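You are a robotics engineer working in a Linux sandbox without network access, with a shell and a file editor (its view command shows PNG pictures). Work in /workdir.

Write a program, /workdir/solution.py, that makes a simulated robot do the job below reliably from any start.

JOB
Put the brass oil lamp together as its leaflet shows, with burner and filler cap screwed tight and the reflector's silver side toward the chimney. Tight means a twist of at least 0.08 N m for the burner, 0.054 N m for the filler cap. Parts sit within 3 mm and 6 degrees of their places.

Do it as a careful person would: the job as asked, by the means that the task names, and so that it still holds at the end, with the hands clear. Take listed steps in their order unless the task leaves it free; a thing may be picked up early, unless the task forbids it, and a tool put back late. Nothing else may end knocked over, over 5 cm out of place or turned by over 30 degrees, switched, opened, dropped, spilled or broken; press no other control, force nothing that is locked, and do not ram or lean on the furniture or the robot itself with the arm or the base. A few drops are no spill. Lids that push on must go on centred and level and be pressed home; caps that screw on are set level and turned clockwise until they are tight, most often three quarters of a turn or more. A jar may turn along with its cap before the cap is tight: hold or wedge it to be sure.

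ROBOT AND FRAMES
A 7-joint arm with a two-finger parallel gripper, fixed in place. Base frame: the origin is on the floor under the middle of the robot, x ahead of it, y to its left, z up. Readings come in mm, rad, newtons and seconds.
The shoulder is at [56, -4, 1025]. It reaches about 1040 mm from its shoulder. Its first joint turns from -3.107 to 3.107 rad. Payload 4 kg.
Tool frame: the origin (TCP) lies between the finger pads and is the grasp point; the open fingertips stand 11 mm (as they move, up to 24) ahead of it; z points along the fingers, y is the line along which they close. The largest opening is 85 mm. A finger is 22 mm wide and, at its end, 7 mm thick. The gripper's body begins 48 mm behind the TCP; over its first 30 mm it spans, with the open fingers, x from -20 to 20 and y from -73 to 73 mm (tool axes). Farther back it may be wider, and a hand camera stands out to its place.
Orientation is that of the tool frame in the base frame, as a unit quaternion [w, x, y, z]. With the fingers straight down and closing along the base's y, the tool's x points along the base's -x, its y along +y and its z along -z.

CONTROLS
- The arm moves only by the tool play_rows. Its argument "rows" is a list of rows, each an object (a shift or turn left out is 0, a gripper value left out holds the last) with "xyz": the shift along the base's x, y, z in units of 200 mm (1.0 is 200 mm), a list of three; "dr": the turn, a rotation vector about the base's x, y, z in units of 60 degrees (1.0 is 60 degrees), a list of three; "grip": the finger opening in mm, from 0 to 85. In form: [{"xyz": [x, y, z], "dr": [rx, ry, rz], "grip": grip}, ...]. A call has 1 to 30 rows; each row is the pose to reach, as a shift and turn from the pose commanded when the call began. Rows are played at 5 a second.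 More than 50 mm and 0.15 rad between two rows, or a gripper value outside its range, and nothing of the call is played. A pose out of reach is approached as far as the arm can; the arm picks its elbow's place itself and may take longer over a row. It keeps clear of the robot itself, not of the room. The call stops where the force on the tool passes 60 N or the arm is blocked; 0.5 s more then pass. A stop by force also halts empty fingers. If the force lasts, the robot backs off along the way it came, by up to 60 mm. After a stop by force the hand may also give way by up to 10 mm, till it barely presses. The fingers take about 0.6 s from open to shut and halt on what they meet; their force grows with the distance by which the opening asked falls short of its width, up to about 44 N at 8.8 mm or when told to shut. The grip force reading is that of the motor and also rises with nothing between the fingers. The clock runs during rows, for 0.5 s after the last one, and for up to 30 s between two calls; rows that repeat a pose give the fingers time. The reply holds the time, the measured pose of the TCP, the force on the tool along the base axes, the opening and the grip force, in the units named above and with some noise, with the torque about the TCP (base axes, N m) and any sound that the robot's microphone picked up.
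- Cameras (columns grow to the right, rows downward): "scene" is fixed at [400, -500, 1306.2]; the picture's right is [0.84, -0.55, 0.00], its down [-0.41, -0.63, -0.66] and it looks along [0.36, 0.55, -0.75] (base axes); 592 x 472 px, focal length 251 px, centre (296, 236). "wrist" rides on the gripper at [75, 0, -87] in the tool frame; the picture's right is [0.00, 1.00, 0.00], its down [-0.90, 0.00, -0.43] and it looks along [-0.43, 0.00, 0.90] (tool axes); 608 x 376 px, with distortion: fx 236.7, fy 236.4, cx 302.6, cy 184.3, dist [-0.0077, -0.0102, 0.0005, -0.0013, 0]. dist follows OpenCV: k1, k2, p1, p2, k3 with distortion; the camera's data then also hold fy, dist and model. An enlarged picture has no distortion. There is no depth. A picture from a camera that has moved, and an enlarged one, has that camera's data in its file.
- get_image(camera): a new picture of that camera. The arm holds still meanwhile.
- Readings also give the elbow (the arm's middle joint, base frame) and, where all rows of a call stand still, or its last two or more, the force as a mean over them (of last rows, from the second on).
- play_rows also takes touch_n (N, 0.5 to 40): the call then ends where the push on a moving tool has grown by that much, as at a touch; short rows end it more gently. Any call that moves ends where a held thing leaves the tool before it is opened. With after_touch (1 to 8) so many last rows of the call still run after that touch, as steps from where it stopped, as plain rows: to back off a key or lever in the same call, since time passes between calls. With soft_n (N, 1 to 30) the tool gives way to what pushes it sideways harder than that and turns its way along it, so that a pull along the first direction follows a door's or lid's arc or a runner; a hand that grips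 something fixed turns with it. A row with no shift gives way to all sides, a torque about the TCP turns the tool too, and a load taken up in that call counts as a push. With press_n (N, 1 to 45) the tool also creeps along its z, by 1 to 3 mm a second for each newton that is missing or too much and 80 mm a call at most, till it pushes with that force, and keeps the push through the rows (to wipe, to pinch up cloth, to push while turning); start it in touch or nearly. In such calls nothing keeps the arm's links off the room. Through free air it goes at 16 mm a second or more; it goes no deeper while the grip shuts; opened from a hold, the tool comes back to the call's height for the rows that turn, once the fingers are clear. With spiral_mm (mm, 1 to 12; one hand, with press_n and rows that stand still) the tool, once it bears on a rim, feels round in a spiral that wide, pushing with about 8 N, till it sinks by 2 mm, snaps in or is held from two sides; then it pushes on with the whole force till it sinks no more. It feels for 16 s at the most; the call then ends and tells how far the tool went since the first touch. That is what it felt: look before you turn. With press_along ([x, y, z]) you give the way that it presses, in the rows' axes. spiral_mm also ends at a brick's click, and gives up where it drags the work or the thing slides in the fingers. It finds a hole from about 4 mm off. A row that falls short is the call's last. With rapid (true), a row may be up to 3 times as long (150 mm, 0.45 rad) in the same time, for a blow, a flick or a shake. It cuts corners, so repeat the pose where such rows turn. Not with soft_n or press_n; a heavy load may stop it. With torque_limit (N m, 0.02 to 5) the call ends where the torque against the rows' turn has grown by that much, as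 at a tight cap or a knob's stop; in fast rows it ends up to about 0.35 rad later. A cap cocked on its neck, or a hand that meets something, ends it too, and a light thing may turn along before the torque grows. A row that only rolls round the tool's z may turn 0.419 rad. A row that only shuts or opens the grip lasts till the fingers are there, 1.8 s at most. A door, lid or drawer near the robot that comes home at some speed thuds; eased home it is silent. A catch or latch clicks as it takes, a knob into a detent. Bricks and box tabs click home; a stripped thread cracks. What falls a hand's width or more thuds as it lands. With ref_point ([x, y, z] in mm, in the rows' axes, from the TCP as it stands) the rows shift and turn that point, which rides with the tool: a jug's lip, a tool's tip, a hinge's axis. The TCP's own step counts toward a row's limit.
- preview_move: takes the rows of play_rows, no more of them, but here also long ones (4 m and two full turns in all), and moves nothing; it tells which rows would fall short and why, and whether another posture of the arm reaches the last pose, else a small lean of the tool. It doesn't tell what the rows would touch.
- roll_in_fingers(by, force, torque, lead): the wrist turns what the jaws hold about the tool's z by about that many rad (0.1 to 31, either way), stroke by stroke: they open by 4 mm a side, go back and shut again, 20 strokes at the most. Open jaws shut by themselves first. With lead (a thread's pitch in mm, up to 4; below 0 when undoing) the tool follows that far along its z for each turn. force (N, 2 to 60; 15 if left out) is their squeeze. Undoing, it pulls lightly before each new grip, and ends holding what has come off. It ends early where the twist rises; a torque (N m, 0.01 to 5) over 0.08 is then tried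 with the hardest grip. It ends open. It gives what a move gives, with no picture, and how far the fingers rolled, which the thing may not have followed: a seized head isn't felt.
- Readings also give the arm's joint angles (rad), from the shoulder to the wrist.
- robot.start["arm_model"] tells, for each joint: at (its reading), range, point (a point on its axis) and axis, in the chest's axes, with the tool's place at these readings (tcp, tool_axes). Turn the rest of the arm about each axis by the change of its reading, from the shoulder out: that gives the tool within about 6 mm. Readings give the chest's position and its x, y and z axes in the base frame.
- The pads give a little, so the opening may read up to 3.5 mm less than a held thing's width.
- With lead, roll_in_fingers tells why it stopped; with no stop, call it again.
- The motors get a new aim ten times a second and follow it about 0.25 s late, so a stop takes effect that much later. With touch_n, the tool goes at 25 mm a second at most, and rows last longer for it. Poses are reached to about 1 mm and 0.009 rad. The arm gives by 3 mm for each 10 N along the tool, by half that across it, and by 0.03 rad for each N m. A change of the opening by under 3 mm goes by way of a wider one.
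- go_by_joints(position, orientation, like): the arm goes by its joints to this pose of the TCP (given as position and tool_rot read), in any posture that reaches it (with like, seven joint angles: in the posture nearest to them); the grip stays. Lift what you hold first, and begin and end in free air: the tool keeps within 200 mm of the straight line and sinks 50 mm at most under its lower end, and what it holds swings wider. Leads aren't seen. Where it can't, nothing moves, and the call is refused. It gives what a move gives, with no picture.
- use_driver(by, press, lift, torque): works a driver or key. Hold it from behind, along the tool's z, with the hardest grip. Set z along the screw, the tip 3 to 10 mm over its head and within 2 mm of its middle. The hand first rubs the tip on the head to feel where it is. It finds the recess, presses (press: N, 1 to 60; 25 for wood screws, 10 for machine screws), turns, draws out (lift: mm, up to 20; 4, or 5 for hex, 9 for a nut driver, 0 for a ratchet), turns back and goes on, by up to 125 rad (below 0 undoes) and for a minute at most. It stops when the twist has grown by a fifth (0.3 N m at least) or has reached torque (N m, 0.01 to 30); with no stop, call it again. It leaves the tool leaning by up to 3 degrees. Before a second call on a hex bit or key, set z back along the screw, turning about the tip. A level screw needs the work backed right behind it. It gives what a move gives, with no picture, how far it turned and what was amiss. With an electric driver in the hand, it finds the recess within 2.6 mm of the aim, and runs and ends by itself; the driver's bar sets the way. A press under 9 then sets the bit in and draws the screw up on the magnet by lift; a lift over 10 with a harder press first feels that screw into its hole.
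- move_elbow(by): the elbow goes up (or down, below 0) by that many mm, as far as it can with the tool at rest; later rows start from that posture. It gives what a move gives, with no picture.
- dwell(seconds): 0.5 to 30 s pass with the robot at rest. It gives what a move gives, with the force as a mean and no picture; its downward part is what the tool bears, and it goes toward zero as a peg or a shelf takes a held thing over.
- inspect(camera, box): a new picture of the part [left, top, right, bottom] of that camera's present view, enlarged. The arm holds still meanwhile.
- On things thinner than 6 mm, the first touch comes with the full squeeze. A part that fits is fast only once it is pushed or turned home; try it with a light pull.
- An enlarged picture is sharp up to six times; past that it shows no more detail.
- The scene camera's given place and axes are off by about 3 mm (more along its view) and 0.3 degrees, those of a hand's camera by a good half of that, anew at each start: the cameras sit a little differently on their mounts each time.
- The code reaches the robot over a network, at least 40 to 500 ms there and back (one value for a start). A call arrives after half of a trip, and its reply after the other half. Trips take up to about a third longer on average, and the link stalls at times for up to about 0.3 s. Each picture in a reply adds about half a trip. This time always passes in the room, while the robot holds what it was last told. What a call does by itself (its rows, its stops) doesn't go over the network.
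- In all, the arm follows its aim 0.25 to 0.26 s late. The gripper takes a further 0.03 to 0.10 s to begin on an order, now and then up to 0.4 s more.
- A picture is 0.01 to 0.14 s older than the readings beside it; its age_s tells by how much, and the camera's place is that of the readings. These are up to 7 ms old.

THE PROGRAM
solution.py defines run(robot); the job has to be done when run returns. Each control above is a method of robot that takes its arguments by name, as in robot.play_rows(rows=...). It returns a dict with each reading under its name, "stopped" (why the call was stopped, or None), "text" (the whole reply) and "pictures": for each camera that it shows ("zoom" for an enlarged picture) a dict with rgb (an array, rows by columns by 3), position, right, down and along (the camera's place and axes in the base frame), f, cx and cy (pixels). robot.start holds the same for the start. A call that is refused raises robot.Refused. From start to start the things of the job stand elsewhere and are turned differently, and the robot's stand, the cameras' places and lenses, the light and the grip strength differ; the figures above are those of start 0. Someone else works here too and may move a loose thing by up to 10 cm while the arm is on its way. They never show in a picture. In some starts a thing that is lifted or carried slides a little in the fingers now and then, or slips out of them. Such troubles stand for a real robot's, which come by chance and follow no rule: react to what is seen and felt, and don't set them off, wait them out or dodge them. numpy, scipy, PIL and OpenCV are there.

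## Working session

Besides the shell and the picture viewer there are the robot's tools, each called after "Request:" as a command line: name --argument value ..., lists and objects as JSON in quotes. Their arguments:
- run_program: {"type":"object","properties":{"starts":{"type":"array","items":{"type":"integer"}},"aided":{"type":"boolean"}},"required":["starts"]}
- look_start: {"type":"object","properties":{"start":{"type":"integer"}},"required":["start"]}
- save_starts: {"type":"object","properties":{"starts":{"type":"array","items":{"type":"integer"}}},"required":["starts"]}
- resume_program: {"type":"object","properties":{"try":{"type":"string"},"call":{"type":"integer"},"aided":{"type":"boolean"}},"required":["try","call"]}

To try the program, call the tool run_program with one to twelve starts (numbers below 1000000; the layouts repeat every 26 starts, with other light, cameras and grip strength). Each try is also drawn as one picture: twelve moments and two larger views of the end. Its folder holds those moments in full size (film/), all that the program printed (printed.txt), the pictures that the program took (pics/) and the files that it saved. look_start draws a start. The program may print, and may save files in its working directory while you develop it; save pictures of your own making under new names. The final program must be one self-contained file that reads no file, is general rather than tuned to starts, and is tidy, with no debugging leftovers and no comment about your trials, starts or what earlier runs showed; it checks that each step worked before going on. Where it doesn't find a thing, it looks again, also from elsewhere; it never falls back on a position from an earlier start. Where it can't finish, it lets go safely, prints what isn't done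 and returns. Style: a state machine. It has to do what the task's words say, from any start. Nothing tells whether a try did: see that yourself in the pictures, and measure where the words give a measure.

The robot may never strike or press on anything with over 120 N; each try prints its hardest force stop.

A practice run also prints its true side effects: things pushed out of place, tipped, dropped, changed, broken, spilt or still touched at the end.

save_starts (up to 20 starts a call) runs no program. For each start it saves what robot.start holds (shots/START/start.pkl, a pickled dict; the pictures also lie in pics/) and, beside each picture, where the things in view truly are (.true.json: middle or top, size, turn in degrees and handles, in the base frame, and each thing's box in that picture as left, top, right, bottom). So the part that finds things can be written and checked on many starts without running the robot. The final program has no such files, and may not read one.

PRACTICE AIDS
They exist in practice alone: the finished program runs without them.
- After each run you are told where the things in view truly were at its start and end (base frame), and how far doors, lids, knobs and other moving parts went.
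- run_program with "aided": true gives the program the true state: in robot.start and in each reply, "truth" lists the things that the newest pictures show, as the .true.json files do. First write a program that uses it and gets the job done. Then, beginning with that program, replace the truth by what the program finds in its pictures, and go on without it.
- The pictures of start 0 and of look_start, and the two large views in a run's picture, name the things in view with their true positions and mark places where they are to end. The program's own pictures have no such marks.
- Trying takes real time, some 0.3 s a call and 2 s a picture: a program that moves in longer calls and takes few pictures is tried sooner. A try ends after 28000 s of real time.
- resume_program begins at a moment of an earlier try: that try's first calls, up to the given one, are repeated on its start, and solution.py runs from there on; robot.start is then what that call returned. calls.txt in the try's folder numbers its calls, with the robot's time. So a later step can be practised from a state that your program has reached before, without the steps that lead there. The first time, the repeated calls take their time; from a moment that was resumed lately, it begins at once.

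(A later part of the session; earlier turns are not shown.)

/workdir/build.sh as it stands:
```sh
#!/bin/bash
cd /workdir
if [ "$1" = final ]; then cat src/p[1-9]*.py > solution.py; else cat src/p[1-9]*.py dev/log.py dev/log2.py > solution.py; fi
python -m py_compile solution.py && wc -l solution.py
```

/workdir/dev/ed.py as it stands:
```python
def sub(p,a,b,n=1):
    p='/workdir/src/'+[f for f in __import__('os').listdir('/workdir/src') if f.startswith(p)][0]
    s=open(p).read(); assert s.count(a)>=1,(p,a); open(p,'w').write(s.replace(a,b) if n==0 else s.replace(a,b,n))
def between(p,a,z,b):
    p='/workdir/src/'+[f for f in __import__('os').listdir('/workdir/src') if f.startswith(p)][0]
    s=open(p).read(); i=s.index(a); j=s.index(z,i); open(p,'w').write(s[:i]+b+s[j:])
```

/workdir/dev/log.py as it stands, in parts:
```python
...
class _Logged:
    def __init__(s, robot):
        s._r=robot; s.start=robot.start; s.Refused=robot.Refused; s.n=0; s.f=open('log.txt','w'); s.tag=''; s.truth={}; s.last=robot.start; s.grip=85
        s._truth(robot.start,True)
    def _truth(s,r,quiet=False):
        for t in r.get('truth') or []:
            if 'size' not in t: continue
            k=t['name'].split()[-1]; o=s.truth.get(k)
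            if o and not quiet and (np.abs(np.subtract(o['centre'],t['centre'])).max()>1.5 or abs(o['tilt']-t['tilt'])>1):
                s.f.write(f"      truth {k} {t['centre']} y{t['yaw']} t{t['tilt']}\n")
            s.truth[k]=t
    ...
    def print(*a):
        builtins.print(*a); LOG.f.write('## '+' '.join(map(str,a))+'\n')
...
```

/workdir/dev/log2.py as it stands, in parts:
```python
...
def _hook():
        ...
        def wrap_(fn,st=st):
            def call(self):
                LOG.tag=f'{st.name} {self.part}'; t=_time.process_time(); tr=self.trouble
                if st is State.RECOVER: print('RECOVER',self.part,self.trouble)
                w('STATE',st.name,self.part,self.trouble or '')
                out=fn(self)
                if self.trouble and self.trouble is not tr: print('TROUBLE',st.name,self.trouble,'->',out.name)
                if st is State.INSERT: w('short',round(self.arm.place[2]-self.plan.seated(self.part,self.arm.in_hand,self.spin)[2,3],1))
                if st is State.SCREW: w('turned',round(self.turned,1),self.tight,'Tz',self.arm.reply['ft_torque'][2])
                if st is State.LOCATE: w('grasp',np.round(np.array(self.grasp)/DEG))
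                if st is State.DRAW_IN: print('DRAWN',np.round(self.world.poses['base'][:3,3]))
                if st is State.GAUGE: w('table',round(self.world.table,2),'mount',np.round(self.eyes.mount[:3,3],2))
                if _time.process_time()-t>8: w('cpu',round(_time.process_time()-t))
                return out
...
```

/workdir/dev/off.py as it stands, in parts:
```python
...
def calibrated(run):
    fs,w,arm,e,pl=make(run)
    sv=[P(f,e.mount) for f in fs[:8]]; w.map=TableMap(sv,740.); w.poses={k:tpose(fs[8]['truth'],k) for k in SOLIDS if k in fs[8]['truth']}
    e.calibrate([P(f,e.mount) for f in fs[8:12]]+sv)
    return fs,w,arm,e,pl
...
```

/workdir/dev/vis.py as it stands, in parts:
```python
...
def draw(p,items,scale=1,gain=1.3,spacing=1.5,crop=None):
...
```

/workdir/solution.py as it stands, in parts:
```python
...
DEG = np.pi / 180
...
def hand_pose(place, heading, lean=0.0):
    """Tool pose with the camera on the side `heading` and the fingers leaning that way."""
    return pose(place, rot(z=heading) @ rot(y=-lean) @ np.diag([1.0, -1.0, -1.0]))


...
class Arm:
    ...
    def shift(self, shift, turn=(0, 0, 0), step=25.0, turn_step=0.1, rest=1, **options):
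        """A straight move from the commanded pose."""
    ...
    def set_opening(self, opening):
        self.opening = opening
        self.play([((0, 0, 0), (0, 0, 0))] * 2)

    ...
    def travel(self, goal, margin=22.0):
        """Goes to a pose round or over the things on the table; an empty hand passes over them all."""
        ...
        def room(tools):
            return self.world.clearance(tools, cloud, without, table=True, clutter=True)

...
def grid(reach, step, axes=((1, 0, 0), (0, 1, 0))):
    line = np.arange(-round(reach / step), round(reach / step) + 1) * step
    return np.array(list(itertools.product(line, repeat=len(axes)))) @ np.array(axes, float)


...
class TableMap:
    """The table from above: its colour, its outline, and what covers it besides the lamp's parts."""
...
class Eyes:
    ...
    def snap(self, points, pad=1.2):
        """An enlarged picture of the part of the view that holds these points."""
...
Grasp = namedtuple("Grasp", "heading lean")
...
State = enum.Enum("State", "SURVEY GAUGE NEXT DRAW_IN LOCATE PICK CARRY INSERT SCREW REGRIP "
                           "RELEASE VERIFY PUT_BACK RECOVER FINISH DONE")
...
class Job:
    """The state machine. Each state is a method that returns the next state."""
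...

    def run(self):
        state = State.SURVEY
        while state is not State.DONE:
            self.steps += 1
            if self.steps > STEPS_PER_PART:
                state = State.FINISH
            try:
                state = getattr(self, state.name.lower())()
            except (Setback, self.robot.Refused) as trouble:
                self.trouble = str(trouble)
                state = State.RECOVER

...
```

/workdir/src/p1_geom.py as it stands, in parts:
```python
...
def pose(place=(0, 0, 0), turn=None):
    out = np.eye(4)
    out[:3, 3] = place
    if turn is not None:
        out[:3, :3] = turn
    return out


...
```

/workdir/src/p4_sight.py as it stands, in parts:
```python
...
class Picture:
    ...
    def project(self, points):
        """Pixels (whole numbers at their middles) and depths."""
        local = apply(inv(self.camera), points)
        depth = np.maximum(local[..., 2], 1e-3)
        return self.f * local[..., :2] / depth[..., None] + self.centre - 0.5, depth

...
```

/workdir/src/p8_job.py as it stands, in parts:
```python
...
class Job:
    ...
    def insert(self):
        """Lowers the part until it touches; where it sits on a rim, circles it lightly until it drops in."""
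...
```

```bash
cd /workdir && sed -n '/STATE LOCATE chimney/,$p' runs/021_start13/log.txt | cut -c1-170 | sed 's/ q\[.*//' | head -64
```

```text
## STATE LOCATE chimney 
305 play_rows {'n': 2, 'g': 56.0, 'd': [0.0, 0.0, 0.0]} t716.7 p[591.9, 0.2, 963.4] F[0.1, 0.4, 0.2] Tz0.01 gap56.6 gf0.1
306 play_rows {'n': 2, 'g': 56.0, 'd': [0.0, 0.0, 7.7]} t717.9 p[591.7, 0.2, 971.9] F[-0.6, -0.6, -0.6] Tz0.0 gap56.6 gf0.2
307 play_rows {'n': 16, 'g': 56.0, 'd': [123.3, -152.6, -0.8]} t721.9 p[714.8, -153.3, 970.5] F[-0.3, 0.1, 0.1] Tz0.03 gap56.6 gf0.1
308 inspect {} tNone pNone FNone TzNone gapNone gfNone
## check chimney True 0.55 [ 735.7 -157.2  739.7] d [ 1.1 -0.3  0. ] yaw -0.0 tilt 0.0 vs truth [ 0.7 -0.2  0.2]
## grasp [345.   0.]
## STATE PICK chimney 
309 play_rows {'touch_n': 5, 'n': 13, 'g': 56.0, 'd': [20.9, -3.9, -39.4]} t725.9 p[735.6, -156.2, 930.5] F[-0.3, 0.3, 0.3] Tz0.03 gap56.6 gf0.0
310 play_rows {'touch_n': 5, 'n': 12, 'g': 56.0, 'd': [0.1, -1.0, -40.1]} t729.1 p[736.1, -157.7, 889.9] F[0.1, -0.5, -0.5] Tz-0.01 gap56.6 gf0.0
311 play_rows {'n': 2, 'g': 56.0, 'd': [-0.4, 0.5, 0.5]} t730.3 p[735.6, -156.2, 891.2] F[0.1, 0.7, 0.0] Tz0.02 gap56.6 gf0.1
312 play_rows {'n': 2, 'g': 56.0, 'd': [0.1, -1.0, -0.8]} t731.5 p[735.2, -157.3, 891.3] F[0.8, -0.4, -0.1] Tz0.0 gap56.6 gf0.1
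313 inspect {} tNone pNone FNone TzNone gapNone gfNone
## check chimney True 0.69 [ 734.7 -157.2  739.7] d [-1.  0.  0.] yaw -0.0 tilt 0.0 vs truth [-0.3 -0.2  0.2]
314 play_rows {'n': 2, 'g': 0.0, 'd': [0.0, 0.0, 0.0]} t733.4 p[734.8, -157.7, 890.7] F[0.4, 0.0, 0.8] Tz0.05 gap35.9 gf19.4
315 play_rows {'n': 5, 'g': 0.0, 'd': [0.0, 0.0, 28.0]} t735.8 p[734.8, -158.4, 919.2] F[-0.2, 0.2, -0.4] Tz0.03 gap34.8 gf20.1
      truth chimney [733.0, -156.0, 829.0] y120.0 t1
## STATE CARRY chimney 
316 play_rows {'n': 13, 'g': 0.0, 'd': [-87.6, 20.6, 188.5]} t739.4 p[648.0, -137.6, 1107.8] F[-0.5, 0.7, -0.8] Tz-0.01 gap34.8 gf20.0
      truth chimney [646.0, -136.0, 1017.0] y120.0 t1
317 play_rows {'n': 10, 'g': 0.0, 'd': [-86.7, 99.7, -0.1]} t742.2 p[561.1, -37.8, 1107.4] F[1.2, -0.1, -1.4] Tz-0.02 gap34.8 gf19.6
      truth chimney [559.0, -36.0, 1017.0] y123.0 t1
318 play_rows {'n': 7, 'g': 0.0, 'd': [0.2, -0.1, -59.7]} t744.4 p[561.2, -37.5, 1047.9] F[0.8, 1.2, -0.7] Tz0.01 gap34.8 gf19.3
      truth chimney [559.0, -36.0, 957.0] y124.0 t1
319 inspect {} tNone pNone FNone TzNone gapNone gfNone
## RECOVER chimney the chimney can't be made out in the fingers
## STATE RECOVER chimney the chimney can't be made out in the fingers
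320 play_rows {'n': 5, 'g': 0.0, 'd': [0.0, 0.0, 25.0]} t746.8 p[561.4, -37.1, 1073.5] F[-0.2, -0.5, -0.7] Tz-0.02 gap34.8 gf19.1
      truth chimney [560.0, -35.0, 983.0] y124.0 t1
## STATE CARRY chimney the chimney can't be made out in the fingers
321 play_rows {'n': 6, 'g': 0.0, 'd': [0.0, 0.0, 34.2]} t748.8 p[561.5, -37.5, 1107.3] F[-0.9, 0.0, -0.9] Tz0.01 gap34.8 gf19.5
      truth chimney [559.0, -36.0, 1017.0] y124.0 t1
322 play_rows {'n': 2, 'g': 0.0, 'd': [-0.2, -0.4, 0.4]} t750.1 p[561.3, -37.6, 1107.2] F[0.0, 0.2, -2.6] Tz0.01 gap34.8 gf19.8
323 play_rows {'n': 7, 'g': 0.0, 'd': [-0.0, -0.3, -59.5]} t752.3 p[561.6, -38.2, 1047.2] F[-0.1, -0.7, 0.1] Tz0.0 gap34.8 gf20.0
      truth chimney [560.0, -36.0, 957.0] y124.0 t1
324 inspect {} tNone pNone FNone TzNone gapNone gfNone
## RECOVER chimney the chimney can't be made out in the fingers
## STATE RECOVER chimney the chimney can't be made out in the fingers
325 play_rows {'n': 5, 'g': 0.0, 'd': [0.0, 0.0, 25.0]} t754.7 p[561.6, -38.5, 1073.0] F[0.1, 0.2, 0.0] Tz-0.04 gap34.8 gf19.8
      truth chimney [560.0, -37.0, 982.0] y124.0 t1
## STATE CARRY chimney the chimney can't be made out in the fingers
326 play_rows {'n': 6, 'g': 0.0, 'd': [0.0, 0.0, 34.7]} t756.8 p[561.1, -38.5, 1106.9] F[-0.5, -1.1, -1.4] Tz-0.03 gap34.8 gf19.9
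      truth chimney [560.0, -37.0, 1017.0] y124.0 t1
327 play_rows {'n': 2, 'g': 0.0, 'd': [0.2, 0.6, 0.8]} t758.1 p[561.6, -37.0, 1107.3] F[-0.7, 0.0, -1.4] Tz-0.02 gap34.8 gf19.3
      truth chimney [559.0, -35.0, 1017.0] y123.0 t1
328 play_rows {'n': 7, 'g': 0.0, 'd': [-0.3, -0.9, -59.6]} t760.3 p[560.4, -38.3, 1048.4] F[-0.3, -0.5, -1.3] Tz-0.02 gap34.8 gf19.7
      truth chimney [558.0, -37.0, 958.0] y123.0 t1
329 inspect {} tNone pNone FNone TzNone gapNone gfNone
## RECOVER chimney the chimney can't be made out in the fingers
## STATE RECOVER chimney the chimney can't be made out in the fingers
330 play_rows {'n': 5, 'g': 0.0, 'd': [0.0, 0.0, 25.0]} t762.7 p[560.5, -38.4, 1072.5] F[-0.3, -0.4, -0.7] Tz0.02 gap34.8 gf19.8
      truth chimney [558.0, -36.0, 982.0] y123.0 t1
## STATE CARRY chimney the chimney can't be made out in the fingers
331 play_rows {'n': 6, 'g': 0.0, 'd': [0.0, 0.0, 35.2]} t764.7 p[560.7, -38.5, 1108.8] F[-0.1, -0.2, -0.8] Tz0.01 gap34.8 gf19.7
      truth chimney [558.0, -36.0, 1018.0] y123.0 t1
332 play_rows {'n': 2, 'g': 0.0, 'd': [0.6, 0.6, -1.1]} t766.0 p[562.1, -38.0, 1107.2] F[-0.2, 1.0, -0.6] Tz0.0 gap34.8 gf19.6
      truth chimney [560.0, -36.0, 1017.0] y124.0 t1
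333 play_rows {'n': 7, 'g': 0.0, 'd': [-0.8, 0.1, -59.5]} t768.2 p[561.2, -37.5, 1047.2] F[-0.1, -0.4, -0.7] Tz0.01 gap34.8 gf20.1
      truth chimney [559.0, -36.0, 957.0] y124.0 t1
334 inspect {} tNone pNone FNone TzNone gapNone gfNone
## RECOVER chimney the chimney can't be made out in the fingers
## STATE RECOVER chimney the chimney can't be made out in the fingers
335 play_rows {'n': 5, 'g': 0.0, 'd': [0.0, 0.0, 25.0]} t770.6 p[560.7, -38.1, 1072.8] F[-0.2, -0.1, -1.0] Tz0.01 gap34.8 gf19.6
      truth chimney [559.0, -36.0, 982.0] y124.0 t1
```

```bash
cd /workdir && for s in 9 2 7; do grep -n -B3 "RECOVER .* can't be made out" runs/021_start$s/log.txt | grep inspect | cut -c1-30; done; cat > /tmp/b.py <<'E'
import sys; sys.path.insert(0,'/workdir/dev')
from off import *
ims=[]
for run,name in (('runs/021_start13','chimney'),('runs/021_start9','cap'),('runs/021_start2','cap'),('runs/021_start7','burner')):
    fs,w,arm,e,pl=calibrated(run)
    f=[f for f in fs if f['tag']=='CARRY '+name][0]; p=P(f,e.mount); T=f['truth'][name]; print(T,f['tcp'],f['gap'])
    F=pose(np.array(T['centre'])-[0,0,HH[name]-(w.table-740)])
    a=draw(p,[],2); b=draw(p,[(name,F)],2,spacing=3); c=(p.project(F[:3,3]+[0,0,HH[name]])[0]*2).astype(int); 
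    sl=np.s_[max(0,c[1]-220):c[1]+220,max(0,c[0]-220):c[0]+220]; ims+= [a[sl],b[sl]]
cat(ims,'m.png',4)
E
python /tmp/b.py
```

```text
77-50 inspect {} tNone pNone F
73-47 inspect {} tNone pNone F
177-114 inspect {} tNone pNone
186-118 inspect {} tNone pNone
196-122 inspect {} tNone pNone
204-125 inspect {} tNone pNone
212-128 inspect {} tNone pNone
{'name': 'glass chimney', 'centre': [559.0, -36.0, 958.0], 'size': [58.0, 58.0, 165.0], 'yaw': 124.0, 'tilt': 1, 'foot_top_z': [874.0, 1041.0]} [561.2, -37.5, 1047.9] 34.8
{'name': 'filler cap', 'centre': [762.0, -64.0, 849.0], 'size': [25.0, 24.0, 15.0], 'yaw': 129.0, 'tilt': 0, 'foot_top_z': [841.0, 856.0]} [761.8, -63.7, 869.5] 23.6
{'name': 'filler cap', 'centre': [697.0, -205.0, 847.0], 'size': [25.0, 24.0, 15.0], 'yaw': 75.0, 'tilt': 1, 'foot_top_z': [839.0, 855.0]} [697.3, -204.5, 869.3] 23.7
{'name': 'burner', 'centre': [623.0, -200.0, 861.0], 'size': [55.0, 55.0, 45.0], 'yaw': -111.0, 'tilt': 5, 'foot_top_z': [836.0, 887.0]} [628.1, -192.7, 891.2] 53.3
```

View /workdir/m.png

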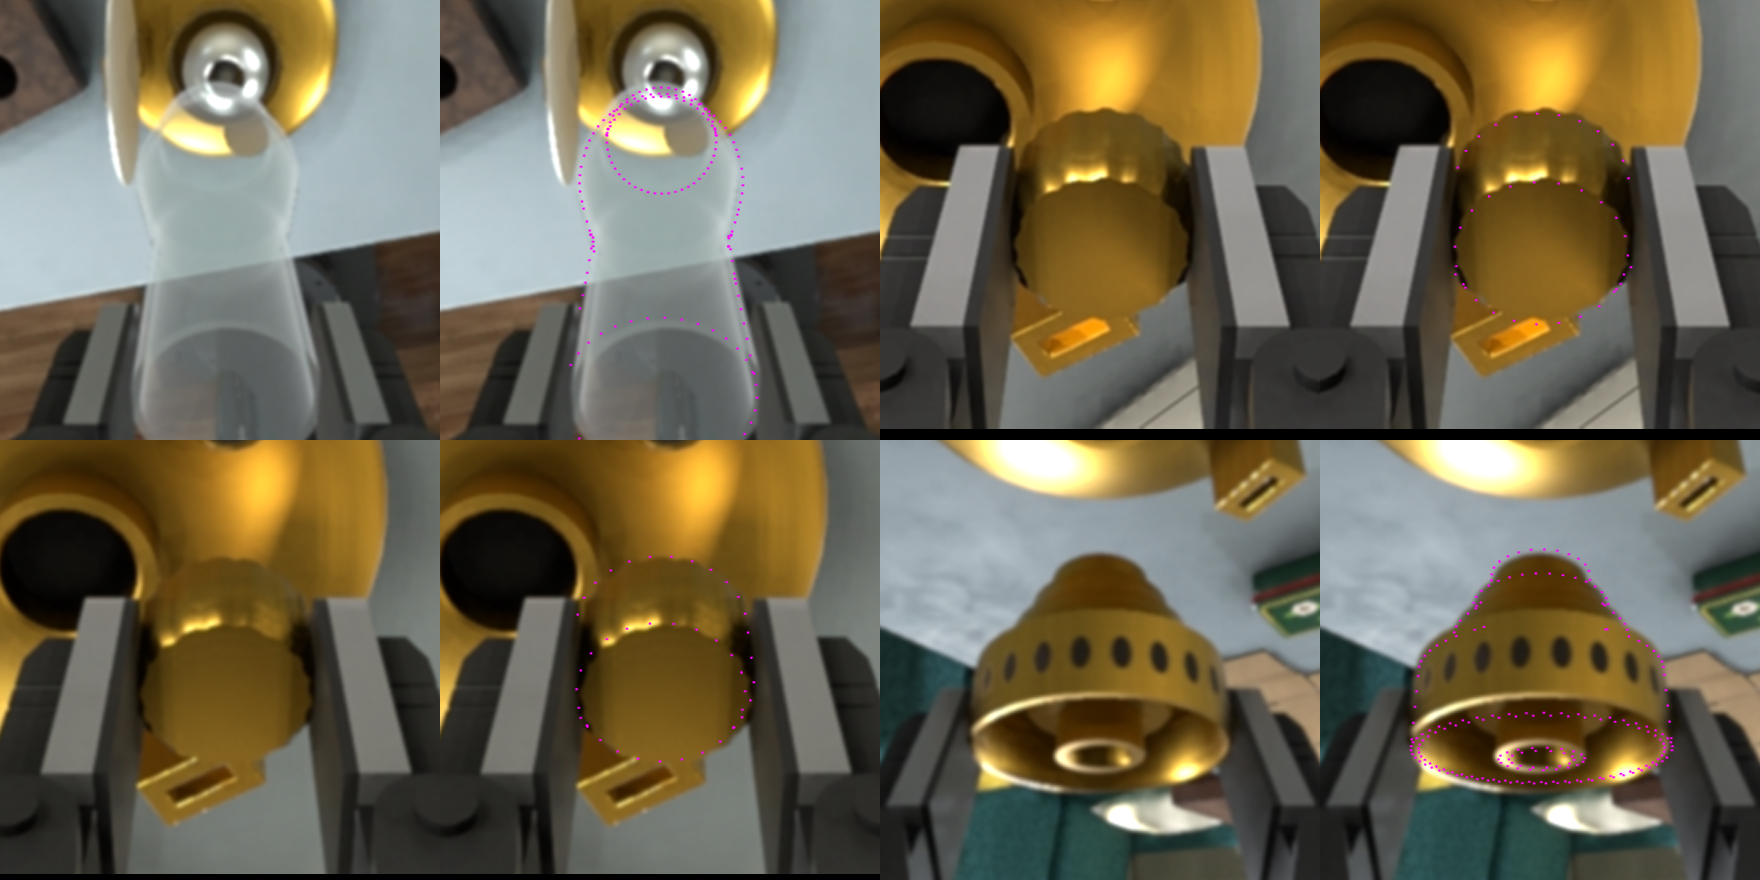

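```bash
cd /workdir && cat > dev/lg.sh <<'E'
#!/bin/bash
# lg.sh run from to [maxlines]
sed -n "/$2/,/$3/p" /workdir/runs/$1/log.txt | grep -v "^[0-9]* inspect" | sed "s/ q\[[^]]*\]//; s/play_rows //; s/'//g; s/the force on the tool changed.*/touch/; s/ t[0-9.]* p/ p/; s/ gap.* gf[0-9.]*//; s/press_along: .0, 0, -1., //" | cut -c1-170 | head -${4:-60}
E
chmod +x dev/lg.sh; dev/lg.sh 021_start7 "STATE LOCATE burner" "STATE NEXT burner" 200 | grep -v "^[0-9]* {n" | head -70
```

```text
## STATE LOCATE burner 
## check burner True 0.75 [542.9  69.3 751.6] d [-0.9 -0.9 -0.1] yaw -108.7 tilt 61.4 vs truth [-0.4 -0.4  2.3]
## grasp [180.  24.]
## STATE PICK burner 
107 {touch_n: 5, n: 11, g: 72.0, d: [-0.8, -0.5, -39.4]} p[524.4, 14.6, 823.4] F[0.2, -0.4, 0.4] Tz-0.04 
108 {touch_n: 5, n: 13, g: 72.0, d: [5.7, 16.8, -41.6]} p[530.0, 31.5, 781.3] F[-0.2, 1.5, -0.6] Tz-0.04 
## check burner True 0.78 [542.5  69.1 751.4] d [-0.4 -0.2 -0.2] yaw -108.2 tilt 60.7 vs truth [-0.6 -0.5  2.4]
      truth burner [536.0, 52.0, 789.0] y-80.0 t60
## STATE CARRY burner 
      truth burner [536.0, 50.0, 871.0] y-80.0 t60
      truth burner [623.0, -200.0, 861.0] y-111.0 t5
## RECOVER burner the burner cant be made out in the fingers
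## STATE RECOVER burner the burner cant be made out in the fingers
      truth burner [623.0, -201.0, 886.0] y-111.0 t5
## STATE CARRY burner the burner cant be made out in the fingers
      truth burner [624.0, -201.0, 861.0] y-111.0 t6
## RECOVER burner the burner cant be made out in the fingers
## STATE RECOVER burner the burner cant be made out in the fingers
      truth burner [625.0, -200.0, 886.0] y-111.0 t5
## STATE CARRY burner the burner cant be made out in the fingers
      truth burner [624.0, -202.0, 887.0] y-111.0 t5
      truth burner [623.0, -201.0, 863.0] y-111.0 t5
## RECOVER burner the burner cant be made out in the fingers
## STATE RECOVER burner the burner cant be made out in the fingers
      truth burner [623.0, -201.0, 887.0] y-111.0 t5
## STATE CARRY burner the burner cant be made out in the fingers
      truth burner [623.0, -202.0, 862.0] y-111.0 t5
## RECOVER burner the burner cant be made out in the fingers
## STATE RECOVER burner the burner cant be made out in the fingers
      truth burner [624.0, -201.0, 887.0] y-111.0 t5
## STATE CARRY burner the burner cant be made out in the fingers
      truth burner [623.0, -201.0, 863.0] y-111.0 t6
## RECOVER burner the burner cant be made out in the fingers
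## STATE RECOVER burner the burner cant be made out in the fingers
      truth burner [623.0, -201.0, 887.0] y-111.0 t6
## STATE PUT_BACK burner the burner cant be made out in the fingers
      truth burner [538.0, 54.0, 893.0] y-83.0 t55
      truth burner [538.0, 55.0, 802.0] y-83.0 t54
132 {touch_n: 5, n: 7, g: 0.0, d: [-0.1, -0.5, -22.8]} p[530.3, 30.3, 804.3] F[-0.3, 0.1, -0.8] Tz-0.01 
      truth burner [538.0, 53.0, 780.0] y-83.0 t55
      truth burner [537.0, 55.0, 780.0] y-83.0 t54
      truth burner [538.0, 54.0, 778.0] y-84.0 t54
135 {touch_n: 3, n: 13, g: 0.0, d: [-0.0, -0.0, -34.3]} p[530.9, 31.4, 786.2] F[-1.2, 1.0, 0.0] Tz0.0 ["stopped in row 7: touch
      truth burner [538.0, 54.0, 762.0] y-84.0 t55
      truth burner [537.0, 51.0, 760.0] y-80.0 t61
## STATE SURVEY burner the burner cant be made out in the fingers
141 go_by_joints {position: [600.0728199522392, 160.0, 1117.7488749606982], orientation: [np.float64(3.622829597983757e-18), np.float64(0.9914448613738104), np.float64(-2
## find base True 0.80 [ 638.2 -181.   741.2] yaw -156 tilt 0 vs truth [0.2 0.  1.2]
## find block True 0.82 [613.3 107.5 741.2] yaw 74 tilt 0 vs truth [0.3 0.5 1.2]
## find reflector True 0.67 [669.3  92.5 746.3] yaw -104 tilt 0 vs truth [-0.5  1.5  1.8]
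## find burner True 0.66 [543.8  69.8 752. ] yaw -108 tilt 62 vs truth [ 0.5 -0.   2.6]
## find wick True 0.78 [617.3 106.7 745.4] yaw -106 tilt 1 vs truth [-0.7  0.3  1.9]
## find chimney True 0.54 [447.9 -65.8 741.2] yaw -0 tilt 0 vs truth [0.9 0.2 1.7]
## find dome True 0.67 [609.9 -29.6 741.2] yaw -0 tilt 0 vs truth [ 0.9 -0.6  1.2]
## cpu 32
## STATE NEXT burner the burner cant be made out in the fingers
## STATE LOCATE burner the burner cant be made out in the fingers
## check burner True 0.77 [543.4  69.4 751.8] d [-0.4 -0.4 -0.2] yaw -108.3 tilt 60.8 vs truth [ 0.2 -0.3  2.8]
## grasp [180.  24.]
## STATE PICK burner the burner cant be made out in the fingers
166 {touch_n: 5, n: 12, g: 72.0, d: [-0.6, 0.3, -40.9]} p[524.6, 14.4, 823.0] F[0.0, 0.5, 0.5] Tz0.02 
167 {touch_n: 5, n: 13, g: 72.0, d: [6.3, 17.1, -40.7]} p[530.5, 30.7, 781.9] F[0.3, 0.0, -0.1] Tz-0.02 
## check burner True 0.79 [542.8  69.5 751.6] d [-0.6  0.2 -0.2] yaw -108.1 tilt 60.6 vs truth [-0.3 -0.1  2.6]
      truth burner [538.0, 51.0, 789.0] y-79.0 t60
## STATE CARRY burner the burner cant be made out in the fingers
      truth burner [537.0, 51.0, 872.0] y-80.0 t61
      truth burner [626.0, -200.0, 863.0] y-111.0 t0
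## held burner 0.62 [23.2 -0.2 44.6] d [-0.5 -0.2  0.3] tilt 0.0 vs truth [0.8 0.7 1.4]
## check base True 0.67 [ 639.2 -179.7  741.2] d [1.  1.3 0. ] yaw -155.8 tilt 0.0 vs truth [1.2 1.3 1.2]
## STATE INSERT burner the burner cant be made out in the fingers
```

```bash
cd /workdir && grep -h -o -i "sound[^]]*\|crack[^]]*\|thud[^]]*" runs/02*/log.txt runs/019*/log.txt | sort | uniq -c | head; dev/lg.sh 021_start7 "STATE LOCATE wick" "STATE NEXT wick" 200 | grep -v "^[0-9]* {n" | head -42; dev/lg.sh 021_start13 "STATE LOCATE wick" "STATE NEXT wick" 200 | grep "^##\|touch_n: 3\|press" | head -30
```

```text
## STATE LOCATE wick 
## check wick True 0.79 [616.7 106.6 745.4] d [-0.6 -0.   0.1] yaw -105.6 tilt 1.8 vs truth [-0.6  0.3  1.9]
## grasp [150.   0.]
## STATE PICK wick 
240 {touch_n: 5, n: 11, g: 28.0, d: [0.0, -0.9, -37.5]} p[617.4, 104.2, 824.8] F[0.8, -0.3, 0.1] Tz0.03 
241 {touch_n: 5, n: 6, g: 28.0, d: [0.9, 1.5, -19.5]} p[618.4, 105.9, 804.7] F[0.1, -0.7, -0.6] Tz0.0 
## check wick True 0.78 [616.3 106.7 745.4] d [-0.5  0.1 -0. ] yaw -105.6 tilt 2.0 vs truth [-1.   0.3  1.9]
      truth wick [619.0, 106.0, 795.0] y-106.0 t0
## STATE CARRY wick 
      truth wick [618.0, 107.0, 901.0] y-106.0 t1
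      truth wick [620.0, -145.0, 903.0] y111.0 t2
      truth wick [619.0, -175.0, 902.0] y92.0 t2
## held wick 0.61 [ 2.5  0.  57.1] d [-0.1  0.  -2.3] tilt 1.9 vs truth [ 1.4 -0.8  3.3]
## check base True 0.75 [ 642.1 -181.2  741.2] d [0.2 0.5 0. ] yaw -162.8 tilt 0.0 vs truth [ 0.1 -0.2  1.2]
## STATE INSERT wick 
249 {touch_n: 5, n: 11, g: 0.0, d: [20.9, -4.8, -32.7]} p[641.3, -180.5, 905.5] F[-0.6, 0.3, -0.8] Tz0.02 
      truth wick [642.0, -181.0, 868.0] y91.0 t0
      truth wick [641.0, -181.0, 870.0] y92.0 t0
256 {touch_n: 3, n: 25, g: 0.0, d: [-0.0, -0.0, -45.0]} p[640.7, -180.3, 885.4] F[0.9, -1.6, -1.1] Tz0.02 ["stopped in row 12: touch
      truth wick [641.0, -181.0, 848.0] y92.0 t0
257 {press_n: 3, n: 17, g: 0.0, d: [0.0, 0.0, 0.0]} p[640.8, -180.1, 874.7] F[2.5, -2.3, 1.0] Tz-0.02 
      truth wick [641.0, -180.0, 837.0] y92.0 t0
258 {press_n: 3, n: 17, g: 0.0, d: [0.0, 0.0, 0.0]} p[640.9, -180.1, 868.9] F[0.6, -1.3, 2.5] Tz0.01 
      truth wick [641.0, -180.0, 832.0] y92.0 t0
259 {press_n: 3, n: 17, g: 0.0, d: [0.0, 0.0, 0.0]} p[640.9, -180.1, 868.9] F[1.2, -1.0, 4.0] Tz-0.01 
260 {touch_n: 3, n: 9, g: 0.0, d: [0.0, 0.0, 8.0]} p[641.0, -180.2, 869.0] F[1.7, -0.8, 0.5] Tz-0.03 ["stopped in row 4: touch
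## RECOVER wick the wick did not go in
## STATE RECOVER wick the wick did not go in
      truth wick [641.0, -180.0, 857.0] y91.0 t1
## STATE CARRY wick the wick did not go in
      truth wick [641.0, -180.0, 899.0] y91.0 t1
      truth wick [619.0, -176.0, 899.0] y91.0 t2
## held wick 0.63 [ 2.4  0.1 57.1] d [-0.1  0.   0. ] tilt 0.7 vs truth [ 1.5 -0.2  3.6]
## check base True 0.74 [ 641.9 -181.   741.2] d [-0.3  0.2  0. ] yaw -162.9 tilt 0.0 vs truth [0.9 0.  1.2]
## STATE INSERT wick the wick did not go in
265 {touch_n: 5, n: 11, g: 0.0, d: [21.2, -4.3, -29.9]} p[640.5, -179.7, 907.0] F[-0.3, 1.2, -0.1] Tz0.01 
      truth wick [642.0, -181.0, 870.0] y91.0 t3
      truth wick [641.0, -180.0, 868.0] y90.0 t2
269 {touch_n: 3, n: 25, g: 0.0, d: [-0.0, -0.0, -45.0]} p[640.0, -180.4, 868.9] F[1.3, -0.2, 1.2] Tz-0.02 ["stopped in row 22: touch
      truth wick [641.0, -181.0, 832.0] y91.0 t2
270 {press_n: 3, n: 17, g: 0.0, d: [0.0, 0.0, 0.0]} p[640.0, -180.4, 868.9] F[0.1, -0.4, 4.4] Tz0.01 
271 {press_n: 3, n: 17, g: 0.0, d: [0.0, 0.0, 0.0]} p[639.9, -180.1, 868.9] F[2.1, -0.7, 2.2] Tz0.02 
## STATE LOCATE wick 
## check wick True 0.80 [654.1 106.3 744. ] d [-0.  -0.7  0. ] yaw -75.4 tilt 1.1 vs truth [-0.5 -0.4  0.5]
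## grasp [210.   0.]
## STATE PICK wick 
## check wick True 0.76 [654.4 106.5 744. ] d [ 0.3  0.2 -0. ] yaw -75.4 tilt 1.0 vs truth [-0.2 -0.2  0.5]
## STATE CARRY wick 
## held wick 0.63 [ 0.9  0.  56.8] d [-0.1  0.  -3.1] tilt 2.0 vs truth [ 1.  -0.7  3.5]
## SLID wick [-0.1  0.  -3.1] tilt 2.0
## check base True 0.74 [582.6 -42.7 739.7] d [ 0.1 -0.1  0. ] yaw -11.7 tilt 0.0 vs truth [-0.4  0.3 -0.3]
## STATE INSERT wick 
224 {touch_n: 3, n: 25, g: 0.0, d: [-0.0, -0.0, -44.6]} p[581.2, -42.6, 867.9] F[-0.2, 0.6, 0.6] Tz0.01 ["stopped in row 21: touch
225 {press_n: 3, n: 17, g: 0.0, d: [0.0, 0.0, 0.0]} p[581.2, -42.5, 867.9] F[0.7, 0.1, 3.8] Tz0.04 
226 {press_n: 3, n: 17, g: 0.0, d: [0.0, 0.0, 0.0]} p[581.2, -42.4, 867.8] F[0.6, -1.2, 2.8] Tz-0.01 
227 {press_n: 3, n: 17, g: 0.0, d: [0.0, 0.0, 0.0]} p[581.2, -42.3, 867.8] F[2.4, 1.0, 3.2] Tz-0.02 
228 {touch_n: 3, n: 9, g: 0.0, d: [0.0, 0.0, 8.0]} p[581.0, -42.8, 874.8] F[-0.9, -0.3, -0.6] Tz0.0 
## RECOVER wick the wick did not go in
## STATE RECOVER wick the wick did not go in
## STATE CARRY wick the wick did not go in
## held wick 0.59 [ 1.4 -0.1 56.8] d [ 0.5 -0.2  0. ] tilt 0.4 vs truth [ 1.4 -0.2  3.4]
## check base True 0.72 [582.5 -42.5 739.7] d [-0.1  0.2  0. ] yaw -11.6 tilt 0.0 vs truth [-0.5  0.5 -0.3]
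## STATE INSERT wick the wick did not go in
238 {touch_n: 3, n: 25, g: 0.0, d: [-0.0, -0.0, -44.5]} p[580.7, -41.7, 877.2] F[2.3, -2.2, 0.3] Tz-0.02 ["stopped in row 16: touch
239 {press_n: 3, n: 17, g: 0.0, d: [0.0, 0.0, 0.0]} p[580.9, -41.6, 872.5] F[2.1, -1.2, 2.7] Tz-0.02 
240 {press_n: 3, n: 17, g: 0.0, d: [0.0, 0.0, 0.0]} p[580.9, -41.6, 867.9] F[2.0, -2.7, 3.5] Tz0.02 
241 {press_n: 3, n: 17, g: 0.0, d: [0.0, 0.0, 0.0]} p[581.3, -41.3, 867.8] F[1.5, -2.7, 4.1] Tz-0.02 
## short 3.3
## STATE RELEASE wick the wick did not go in
## STATE VERIFY wick the wick did not go in
## check base True 0.80 [582.4 -42.3 739.7] d [-0.1  0.1  0. ] yaw -11.6 tilt 0.0 vs truth [-0.6 -0.3 -0.3]
## off_seat wick 0.80 [0.5 0.1 0.9] tilt 0.0
```

```bash
cd /workdir && cat > /tmp/b.py <<'E'
import sys; sys.path.insert(0,'/workdir/dev')
from off import *
ims=[]
for run,name in (('runs/021_start13','wick'),('runs/021_start2','wick')):
    fs,w,arm,e,pl=calibrated(run)
    for tag,z in (('PICK',2),('CARRY',3.5)):
        f=[f for f in fs if f['tag']==tag+' '+name][0]; p=P(f,e.mount); T=f['truth'][name]; print(T,f['tcp'],f['gap'])
        F=pose(np.array(T['centre'])-[0,0,HH[name]-(w.table-740)]); 
        if tag=='CARRY': F[:2,3]=f['tcp'][:2]
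        a=draw(p,[],z); b=draw(p,[(name,F)],z,spacing=1.5); c=(p.project(F[:3,3]+[0,0,HH[name]+3])[0]*z).astype(int); 
        sl=np.s_[max(0,c[1]-240):c[1]+240,max(0,c[0]-150):c[0]+150]; ims+= [a[sl],b[sl]]
cat(ims,'m.png',4)
E
python /tmp/b.py
```

```text
{'name': 'round wick', 'centre': [655.0, 107.0, 767.0], 'size': [11.0, 11.0, 47.0], 'yaw': -76.0, 'tilt': 0, 'foot_top_z': [744.0, 791.0]} [654.9, 107.5, 803.6] 28.3
{'name': 'round wick', 'centre': [561.0, -37.0, 901.0], 'size': [11.0, 11.0, 47.0], 'yaw': 63.0, 'tilt': 1, 'foot_top_z': [878.0, 925.0]} [561.2, -37.7, 937.8] 10.3
{'name': 'round wick', 'centre': [652.0, 57.0, 767.0], 'size': [11.0, 11.0, 47.0], 'yaw': -93.0, 'tilt': 0, 'foot_top_z': [744.0, 791.0]} [653.3, 57.4, 803.8] 28.2
{'name': 'round wick', 'centre': [652.0, -216.0, 902.0], 'size': [11.0, 11.0, 47.0], 'yaw': 87.0, 'tilt': 2, 'foot_top_z': [878.0, 925.0]} [652.3, -215.9, 937.8] 10.5
```

View /workdir/m.png

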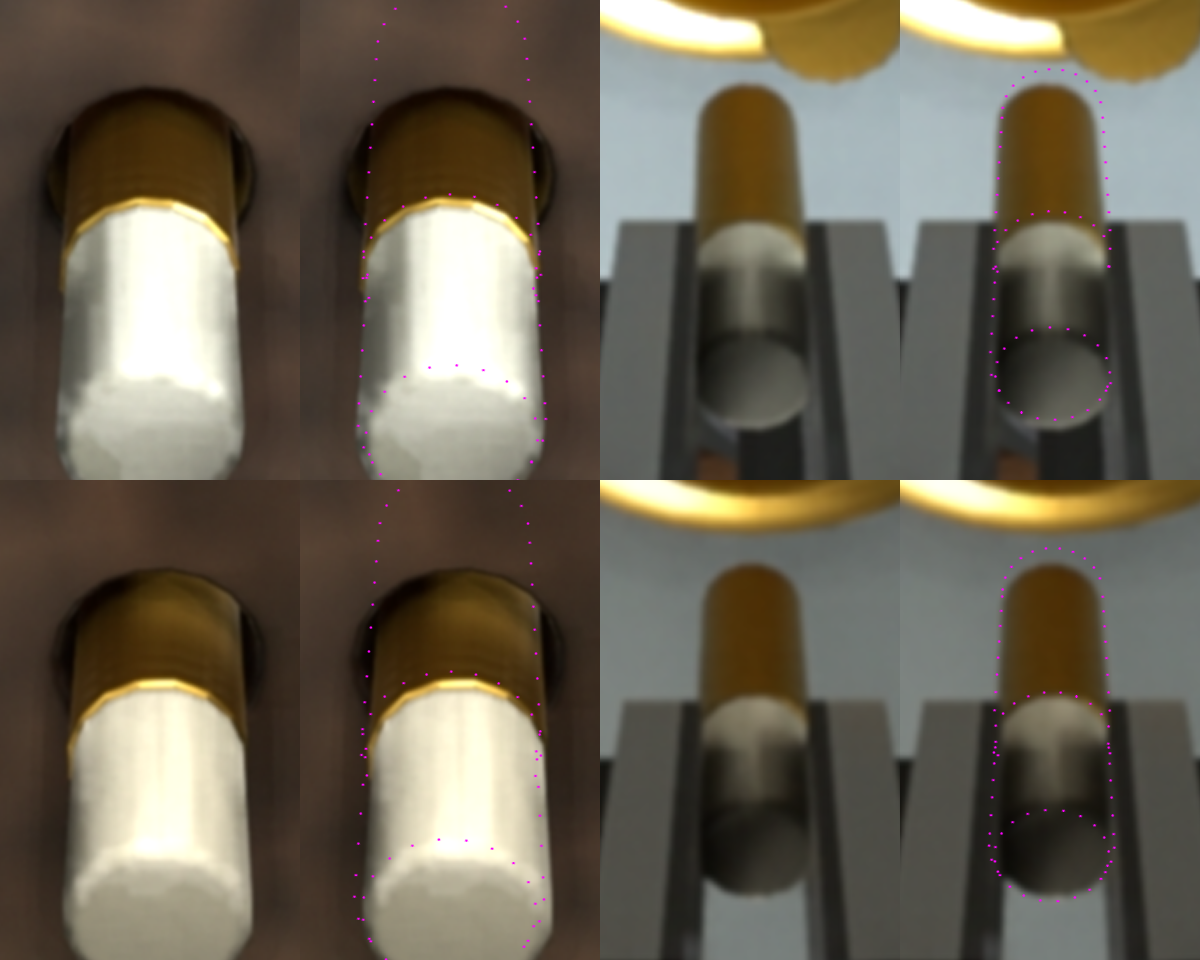

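```bash
cd /workdir && grep -A12 "STATE PICK wick" runs/021_start2/log.txt | cut -c1-150 | grep -n "g': 0.0" | head -3; cat > /tmp/exp.py <<'E'

def run(robot):
    job=Job(robot); arm=job.arm; arm.opening=0.0
    arm.shift((0,0,150))
    arm.travel(hand_pose((520,60,900),0.,40*DEG)); arm.travel(hand_pose((520,60,803),0.,40*DEG),margin=3)
    arm.shift((0,0,-25),step=3,touch_n=3); arm.set_opening(40.); arm.shift((-60,0,80)); arm.set_opening(85.)
    r=robot.get_image(camera='wrist'); c=[t for t in r['truth'] if 'wick' in t['name']][0]; print(c); c=np.array(c['centre'])
    for head,lean,h in ((0,25,60),(90,25,60),(-90,25,60),(0,0,40)):
        t=hand_pose(c,head*DEG,lean*DEG)@pose([-40,0,-h]); arm.travel(t,margin=5)
        job.eyes.snap(c+grid(32,32))
E
cat src/p[1-8]*.py /tmp/exp.py dev/log.py > solution.py
```

```text
7:192 play_rows {'n': 2, 'g': 0.0, 'd': [0.0, 0.0, 0.0]} t384.1 p[653.3, 57.2, 803.8] F[-0.9, -0.4, 0.0] Tz-0.01 gap10.5 gf45.0 q[-0.2, 1.0, -0.5, 1.2, 
8:193 play_rows {'n': 5, 'g': 0.0, 'd': [0.0, 0.0, 28.0]} t385.7 p[652.7, 58.1, 832.4] F[0.6, 1.1, 0.6] Tz0.01 gap10.5 gf44.9 q[-0.2, 0.9, -0.6, 1.2, 0.
11:194 play_rows {'n': 9, 'g': 0.0, 'd': [0.0, 0.0, 105.5]} t388.2 p[652.8, 57.9, 937.0] F[-0.5, -0.1, -0.7] Tz0.0 gap10.5 gf44.1 q[-0.2, 0.8, -0.6, 1.0,
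```

Request:
resume_program --try "runs/021_start2" --call 193 --aided true

```text
start 2: the program crashed; ended at 385 s after 0 calls; force stops 0; side effects: oil lamp wick is still touched; picture: runs/022_start2/film.png
truly, at the start (base frame, mm): lamp base middle [674.0, -223.0, 777.0], turned -130.0 degrees; round wick middle [652.0, 57.0, 767.0], turned -93.0 degrees; flame dome middle [633.0, -93.0, 757.0], turned -78.0 degrees; round reflector middle [703.0, 54.0, 803.0], turned -93.0 degrees; glass chimney middle [524.0, -257.0, 822.0], turned 111.0 degrees; filler cap middle [492.0, -45.0, 747.0], turned 110.0 degrees; burner middle [542.0, -65.0, 762.0], turned 146.0 degrees; lamp parts block middle [647.0, 57.0, 751.0], turned -93.0 degrees
truly, at the end (base frame, mm): lamp base middle [673.0, -222.0, 777.0], turned -136.0 degrees; round wick middle [653.0, 58.0, 796.0], turned -93.0 degrees; flame dome middle [633.0, -93.0, 757.0], turned -78.0 degrees; round reflector middle [703.0, 54.0, 803.0], turned -93.0 degrees; glass chimney middle [524.0, -257.0, 822.0], turned 111.0 degrees; filler cap middle [694.0, -185.0, 803.0], turned 68.0 degrees; burner middle [673.0, -222.0, 820.0], turned 103.0 degrees; lamp parts block middle [647.0, 57.0, 751.0], turned -93.0 degrees; oil lamp leaflet middle [903.0, -63.0, 873.0], turned -81.0 degrees
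truly, parts that move: brown mailer left inner wall turns from 90 (shut) to 0 (open) degrees: -0 at the start, -0 to -0 on the way, -0 at the end; brown mailer left wall top turns from 90 (shut) to 0 (open) degrees: -0 at the start, -0 to -0 on the way, -0 at the end; brown mailer left outer wall turns from 90 (shut) to 0 (open) degrees: -0 at the start, -0 to -0 on the way, -0 at the end; brown mailer left back ear turns from 90 (shut) to 0 (open) degrees: 0 at the start, 0 to 0 on the way, 0 at the end; brown mailer left front ear turns from 90 (shut) to 0 (open) degrees: -0 at the start, -0 to -0 on the way, -0 at the end; brown mailer left lid wing turns from 90 (shut) to 0 (open) degrees: 0 at the start, 0 to 0 on the way, 0 at the end
real 0 s, cpu 1 calls 0
Traceback (most recent call last):
  File "solution.py", line 1615, in run
    try: _run(LOG)
         ~~~~^^^^^
  File "solution.py", line 1567, in run
    job=Job(robot); arm=job.arm; arm.opening=0.0
  File "solution.py", line 1264, in __init__
    self.eyes = Eyes(robot, self.arm, self.world)
                ~~~~^^^^^^^^^^^^^^^^^^^^^^^^^^^^^
  File "solution.py", line 932, in __init__
    data = robot.start["pictures"]["wrist"]
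           ~~~~~~~~~~~~~~~~~~~~~~~^^^^^^^^^
KeyError: 'wrist'
```

```bash
cd /workdir && python - <<'E'
p='dev/log.py'; s=open(p).read()
s=s.replace("""        s._truth(robot.start,True)
""","""        s._truth(robot.start,True)
        if 'wrist' not in (s.start.get('pictures') or {}): s.start=dict(s.start,pictures=s.get_image(camera='wrist')['pictures'])
""")
open(p,'w').write(s)
p='dev/log2.py'; s=open(p).read()
s=s.replace("""                w('STATE',st.name,self.part,self.trouble or '')
""","""                w('STATE',st.name,self.part,'@%d'%LOG.n)
                if self.world.map is not None:
                    import pickle,zlib
                    m={k:v for k,v in vars(self.world.map).items() if k!='points'}; m['room']=m['room'].round().astype(np.int16)
                    j={k:(tuple(v) if k=='grasp' and v else v) for k,v in vars(self).items() if k not in('robot','world','arm','eyes','plan','overview')}
                    open('snap%03d.bin'%LOG.n,'wb').write(zlib.compress(pickle.dumps(dict(state=st.name,job=j,map=m,world={k:v for k,v in vars(self.world).items() if k!='map'},arm={k:v for k,v in vars(self.arm).items() if k in('opening','held','in_hand')},mount=self.eyes.mount))))
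""")
s+='''

def restore(job,blob):
    import pickle,zlib,base64
    d=pickle.loads(zlib.decompress(base64.b64decode(blob))); vars(job).update(d['job']); vars(job.world).update(d['world']); vars(job.arm).update(d['arm']); job.eyes.mount[:]=d['mount']
    if job.grasp: job.grasp=Grasp(*job.grasp)
    m=job.world.map=TableMap.__new__(TableMap); vars(m).update(d['map']); m.room=m.room.astype(float)
    m.points=np.stack(np.meshgrid(*[np.arange(a,b,m.CELL) for a,b in zip(m.LOW,m.HIGH)],[job.world.table],indexing='ij'),-1)[:,:,0]
    return State[d['state']]
'''
open(p,'w').write(s)
E
cat > dev/res.sh <<'E'
#!/bin/bash
# res.sh run call [extra.py]: builds solution.py to go on from a snapshot
cd /workdir; ./build.sh >/dev/null
cat >> solution.py <<X
BLOB='$(base64 -w0 runs/$1/snap$(printf %03d $2).bin)'
def _run(robot):
    job=Job(robot); job.run(restore(job,BLOB))
X
[ -n "$3" ] && cat $3 >> solution.py
python -m py_compile solution.py
E
chmod +x dev/res.sh; python - <<'E'
import sys; sys.path.insert(0,'/workdir/dev')
from ed import *
sub('p8','''    def run(self):
        state = State.SURVEY
''','''    def run(self, state=State.SURVEY):
''')
E
cat src/p[1-8]*.py /tmp/exp.py dev/log.py > solution.py
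```

```text
(no output)
```

Request:
resume_program --try "runs/021_start2" --call 193 --aided true

```text
start 2: the program crashed; ended at 388 s after 2 calls; force stops 0; side effects: oil lamp wick is still touched; picture: runs/023_start2/film.png
truly, at the start (base frame, mm): lamp base middle [674.0, -223.0, 777.0], turned -130.0 degrees; round wick middle [652.0, 57.0, 767.0], turned -93.0 degrees; flame dome middle [633.0, -93.0, 757.0], turned -78.0 degrees; round reflector middle [703.0, 54.0, 803.0], turned -93.0 degrees; glass chimney middle [524.0, -257.0, 822.0], turned 111.0 degrees; filler cap middle [492.0, -45.0, 747.0], turned 110.0 degrees; burner middle [542.0, -65.0, 762.0], turned 146.0 degrees; lamp parts block middle [647.0, 57.0, 751.0], turned -93.0 degrees
truly, at the end (base frame, mm): lamp base middle [673.0, -222.0, 777.0], turned -136.0 degrees; round wick middle [652.0, 59.0, 947.0], turned -93.0 degrees; flame dome middle [633.0, -93.0, 757.0], turned -78.0 degrees; round reflector middle [703.0, 54.0, 803.0], turned -93.0 degrees; glass chimney middle [524.0, -257.0, 822.0], turned 111.0 degrees; filler cap middle [694.0, -185.0, 803.0], turned 68.0 degrees; burner middle [673.0, -222.0, 820.0], turned 103.0 degrees; lamp parts block middle [647.0, 57.0, 751.0], turned -93.0 degrees; oil lamp leaflet middle [903.0, -63.0, 873.0], turned -81.0 degrees; blender middle [910.0, 410.0, 975.0], turned 90.0 degrees
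real 4 s, cpu 1 calls 2
Traceback (most recent call last):
  File "solution.py", line 1615, in run
    try: _run(LOG)
         ~~~~^^^^^
  File "solution.py", line 1568, in run
    arm.travel(hand_pose((520,60,900),0.,40*DEG)); arm.travel(hand_pose((520,60,803),0.,40*DEG),margin=3)
    ~~~~~~~~~~^^^^^^^^^^^^^^^^^^^^^^^^^^^^^^^^^^^
  File "solution.py", line 463, in travel
    raise Setback("there is no clear way")
<run_path>.Setback: there is no clear way
```

```bash
cd /workdir && sed -i 's/hand_pose((520,60,900),0.,40\*DEG)/hand_pose((540,-20,900),1.5,40*DEG)/; s/hand_pose((520,60,803),0.,40\*DEG)/hand_pose((540,-20,803),1.5,40*DEG)/; s/arm.shift((-60,0,80))/arm.shift((0,-60,80))/; s/((0,25,60),(90,25,60),(-90,25,60),(0,0,40))/((0,15,60),(90,25,60),(-90,15,60),(0,0,40))/' /tmp/exp.py; cat src/p[1-8]*.py /tmp/exp.py dev/log.py > solution.py
```

```text
(no output)
```

Request:
resume_program --try "runs/021_start2" --call 193 --aided true

```text
start 2: the program crashed; ended at 404 s after 11 calls; force stops 0; side effects: none; picture: runs/024_start2/film.png
truly, at the start (base frame, mm): lamp base middle [674.0, -223.0, 777.0], turned -130.0 degrees; round wick middle [652.0, 57.0, 767.0], turned -93.0 degrees; flame dome middle [633.0, -93.0, 757.0], turned -78.0 degrees; round reflector middle [703.0, 54.0, 803.0], turned -93.0 degrees; glass chimney middle [524.0, -257.0, 822.0], turned 111.0 degrees; filler cap middle [492.0, -45.0, 747.0], turned 110.0 degrees; burner middle [542.0, -65.0, 762.0], turned 146.0 degrees; lamp parts block middle [647.0, 57.0, 751.0], turned -93.0 degrees
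truly, at the end (base frame, mm): lamp base middle [673.0, -222.0, 777.0], turned -136.0 degrees; round wick middle [541.0, -2.0, 746.0], turned 175.0 degrees; flame dome middle [633.0, -93.0, 757.0], turned -78.0 degrees; round reflector middle [703.0, 54.0, 803.0], turned -93.0 degrees; glass chimney middle [524.0, -257.0, 822.0], turned 111.0 degrees; burner middle [673.0, -222.0, 820.0], turned 103.0 degrees; lamp parts block middle [647.0, 57.0, 751.0], turned -93.0 degrees; oil lamp leaflet middle [903.0, -63.0, 873.0], turned -81.0 degrees; painted rose tin middle [690.0, -395.0, 751.0], turned 0.0 degrees; brown mailer left inner wall middle [580.0, -494.0, 741.0], turned to -0.0 degrees (shut 90.0, open 0.0)
truly, parts that move: brown mailer left inner wall turns from 90 (shut) to 0 (open) degrees: -0 at the start, -0 to -0 on the way, -0 at the end
{'name': 'round wick', 'centre': [541.0, -2.0, 746.0], 'size': [11.0, 11.0, 47.0], 'yaw': 175.0, 'tilt': 90, 'foot_top_z': [739.0, 753.0]}
real 24 s, cpu 1 calls 11
Traceback (most recent call last):
  File "solution.py", line 1615, in run
    try: _run(LOG)
         ~~~~^^^^^
  File "solution.py", line 1572, in run
    t=hand_pose(c,head*DEG,lean*DEG)@pose([-40,0,-h]); arm.travel(t,margin=5)
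                                                       ~~~~~~~~~~^^^^^^^^^^^^
  File "solution.py", line 463, in travel
    raise Setback("there is no clear way")
<run_path>.Setback: there is no clear way
```

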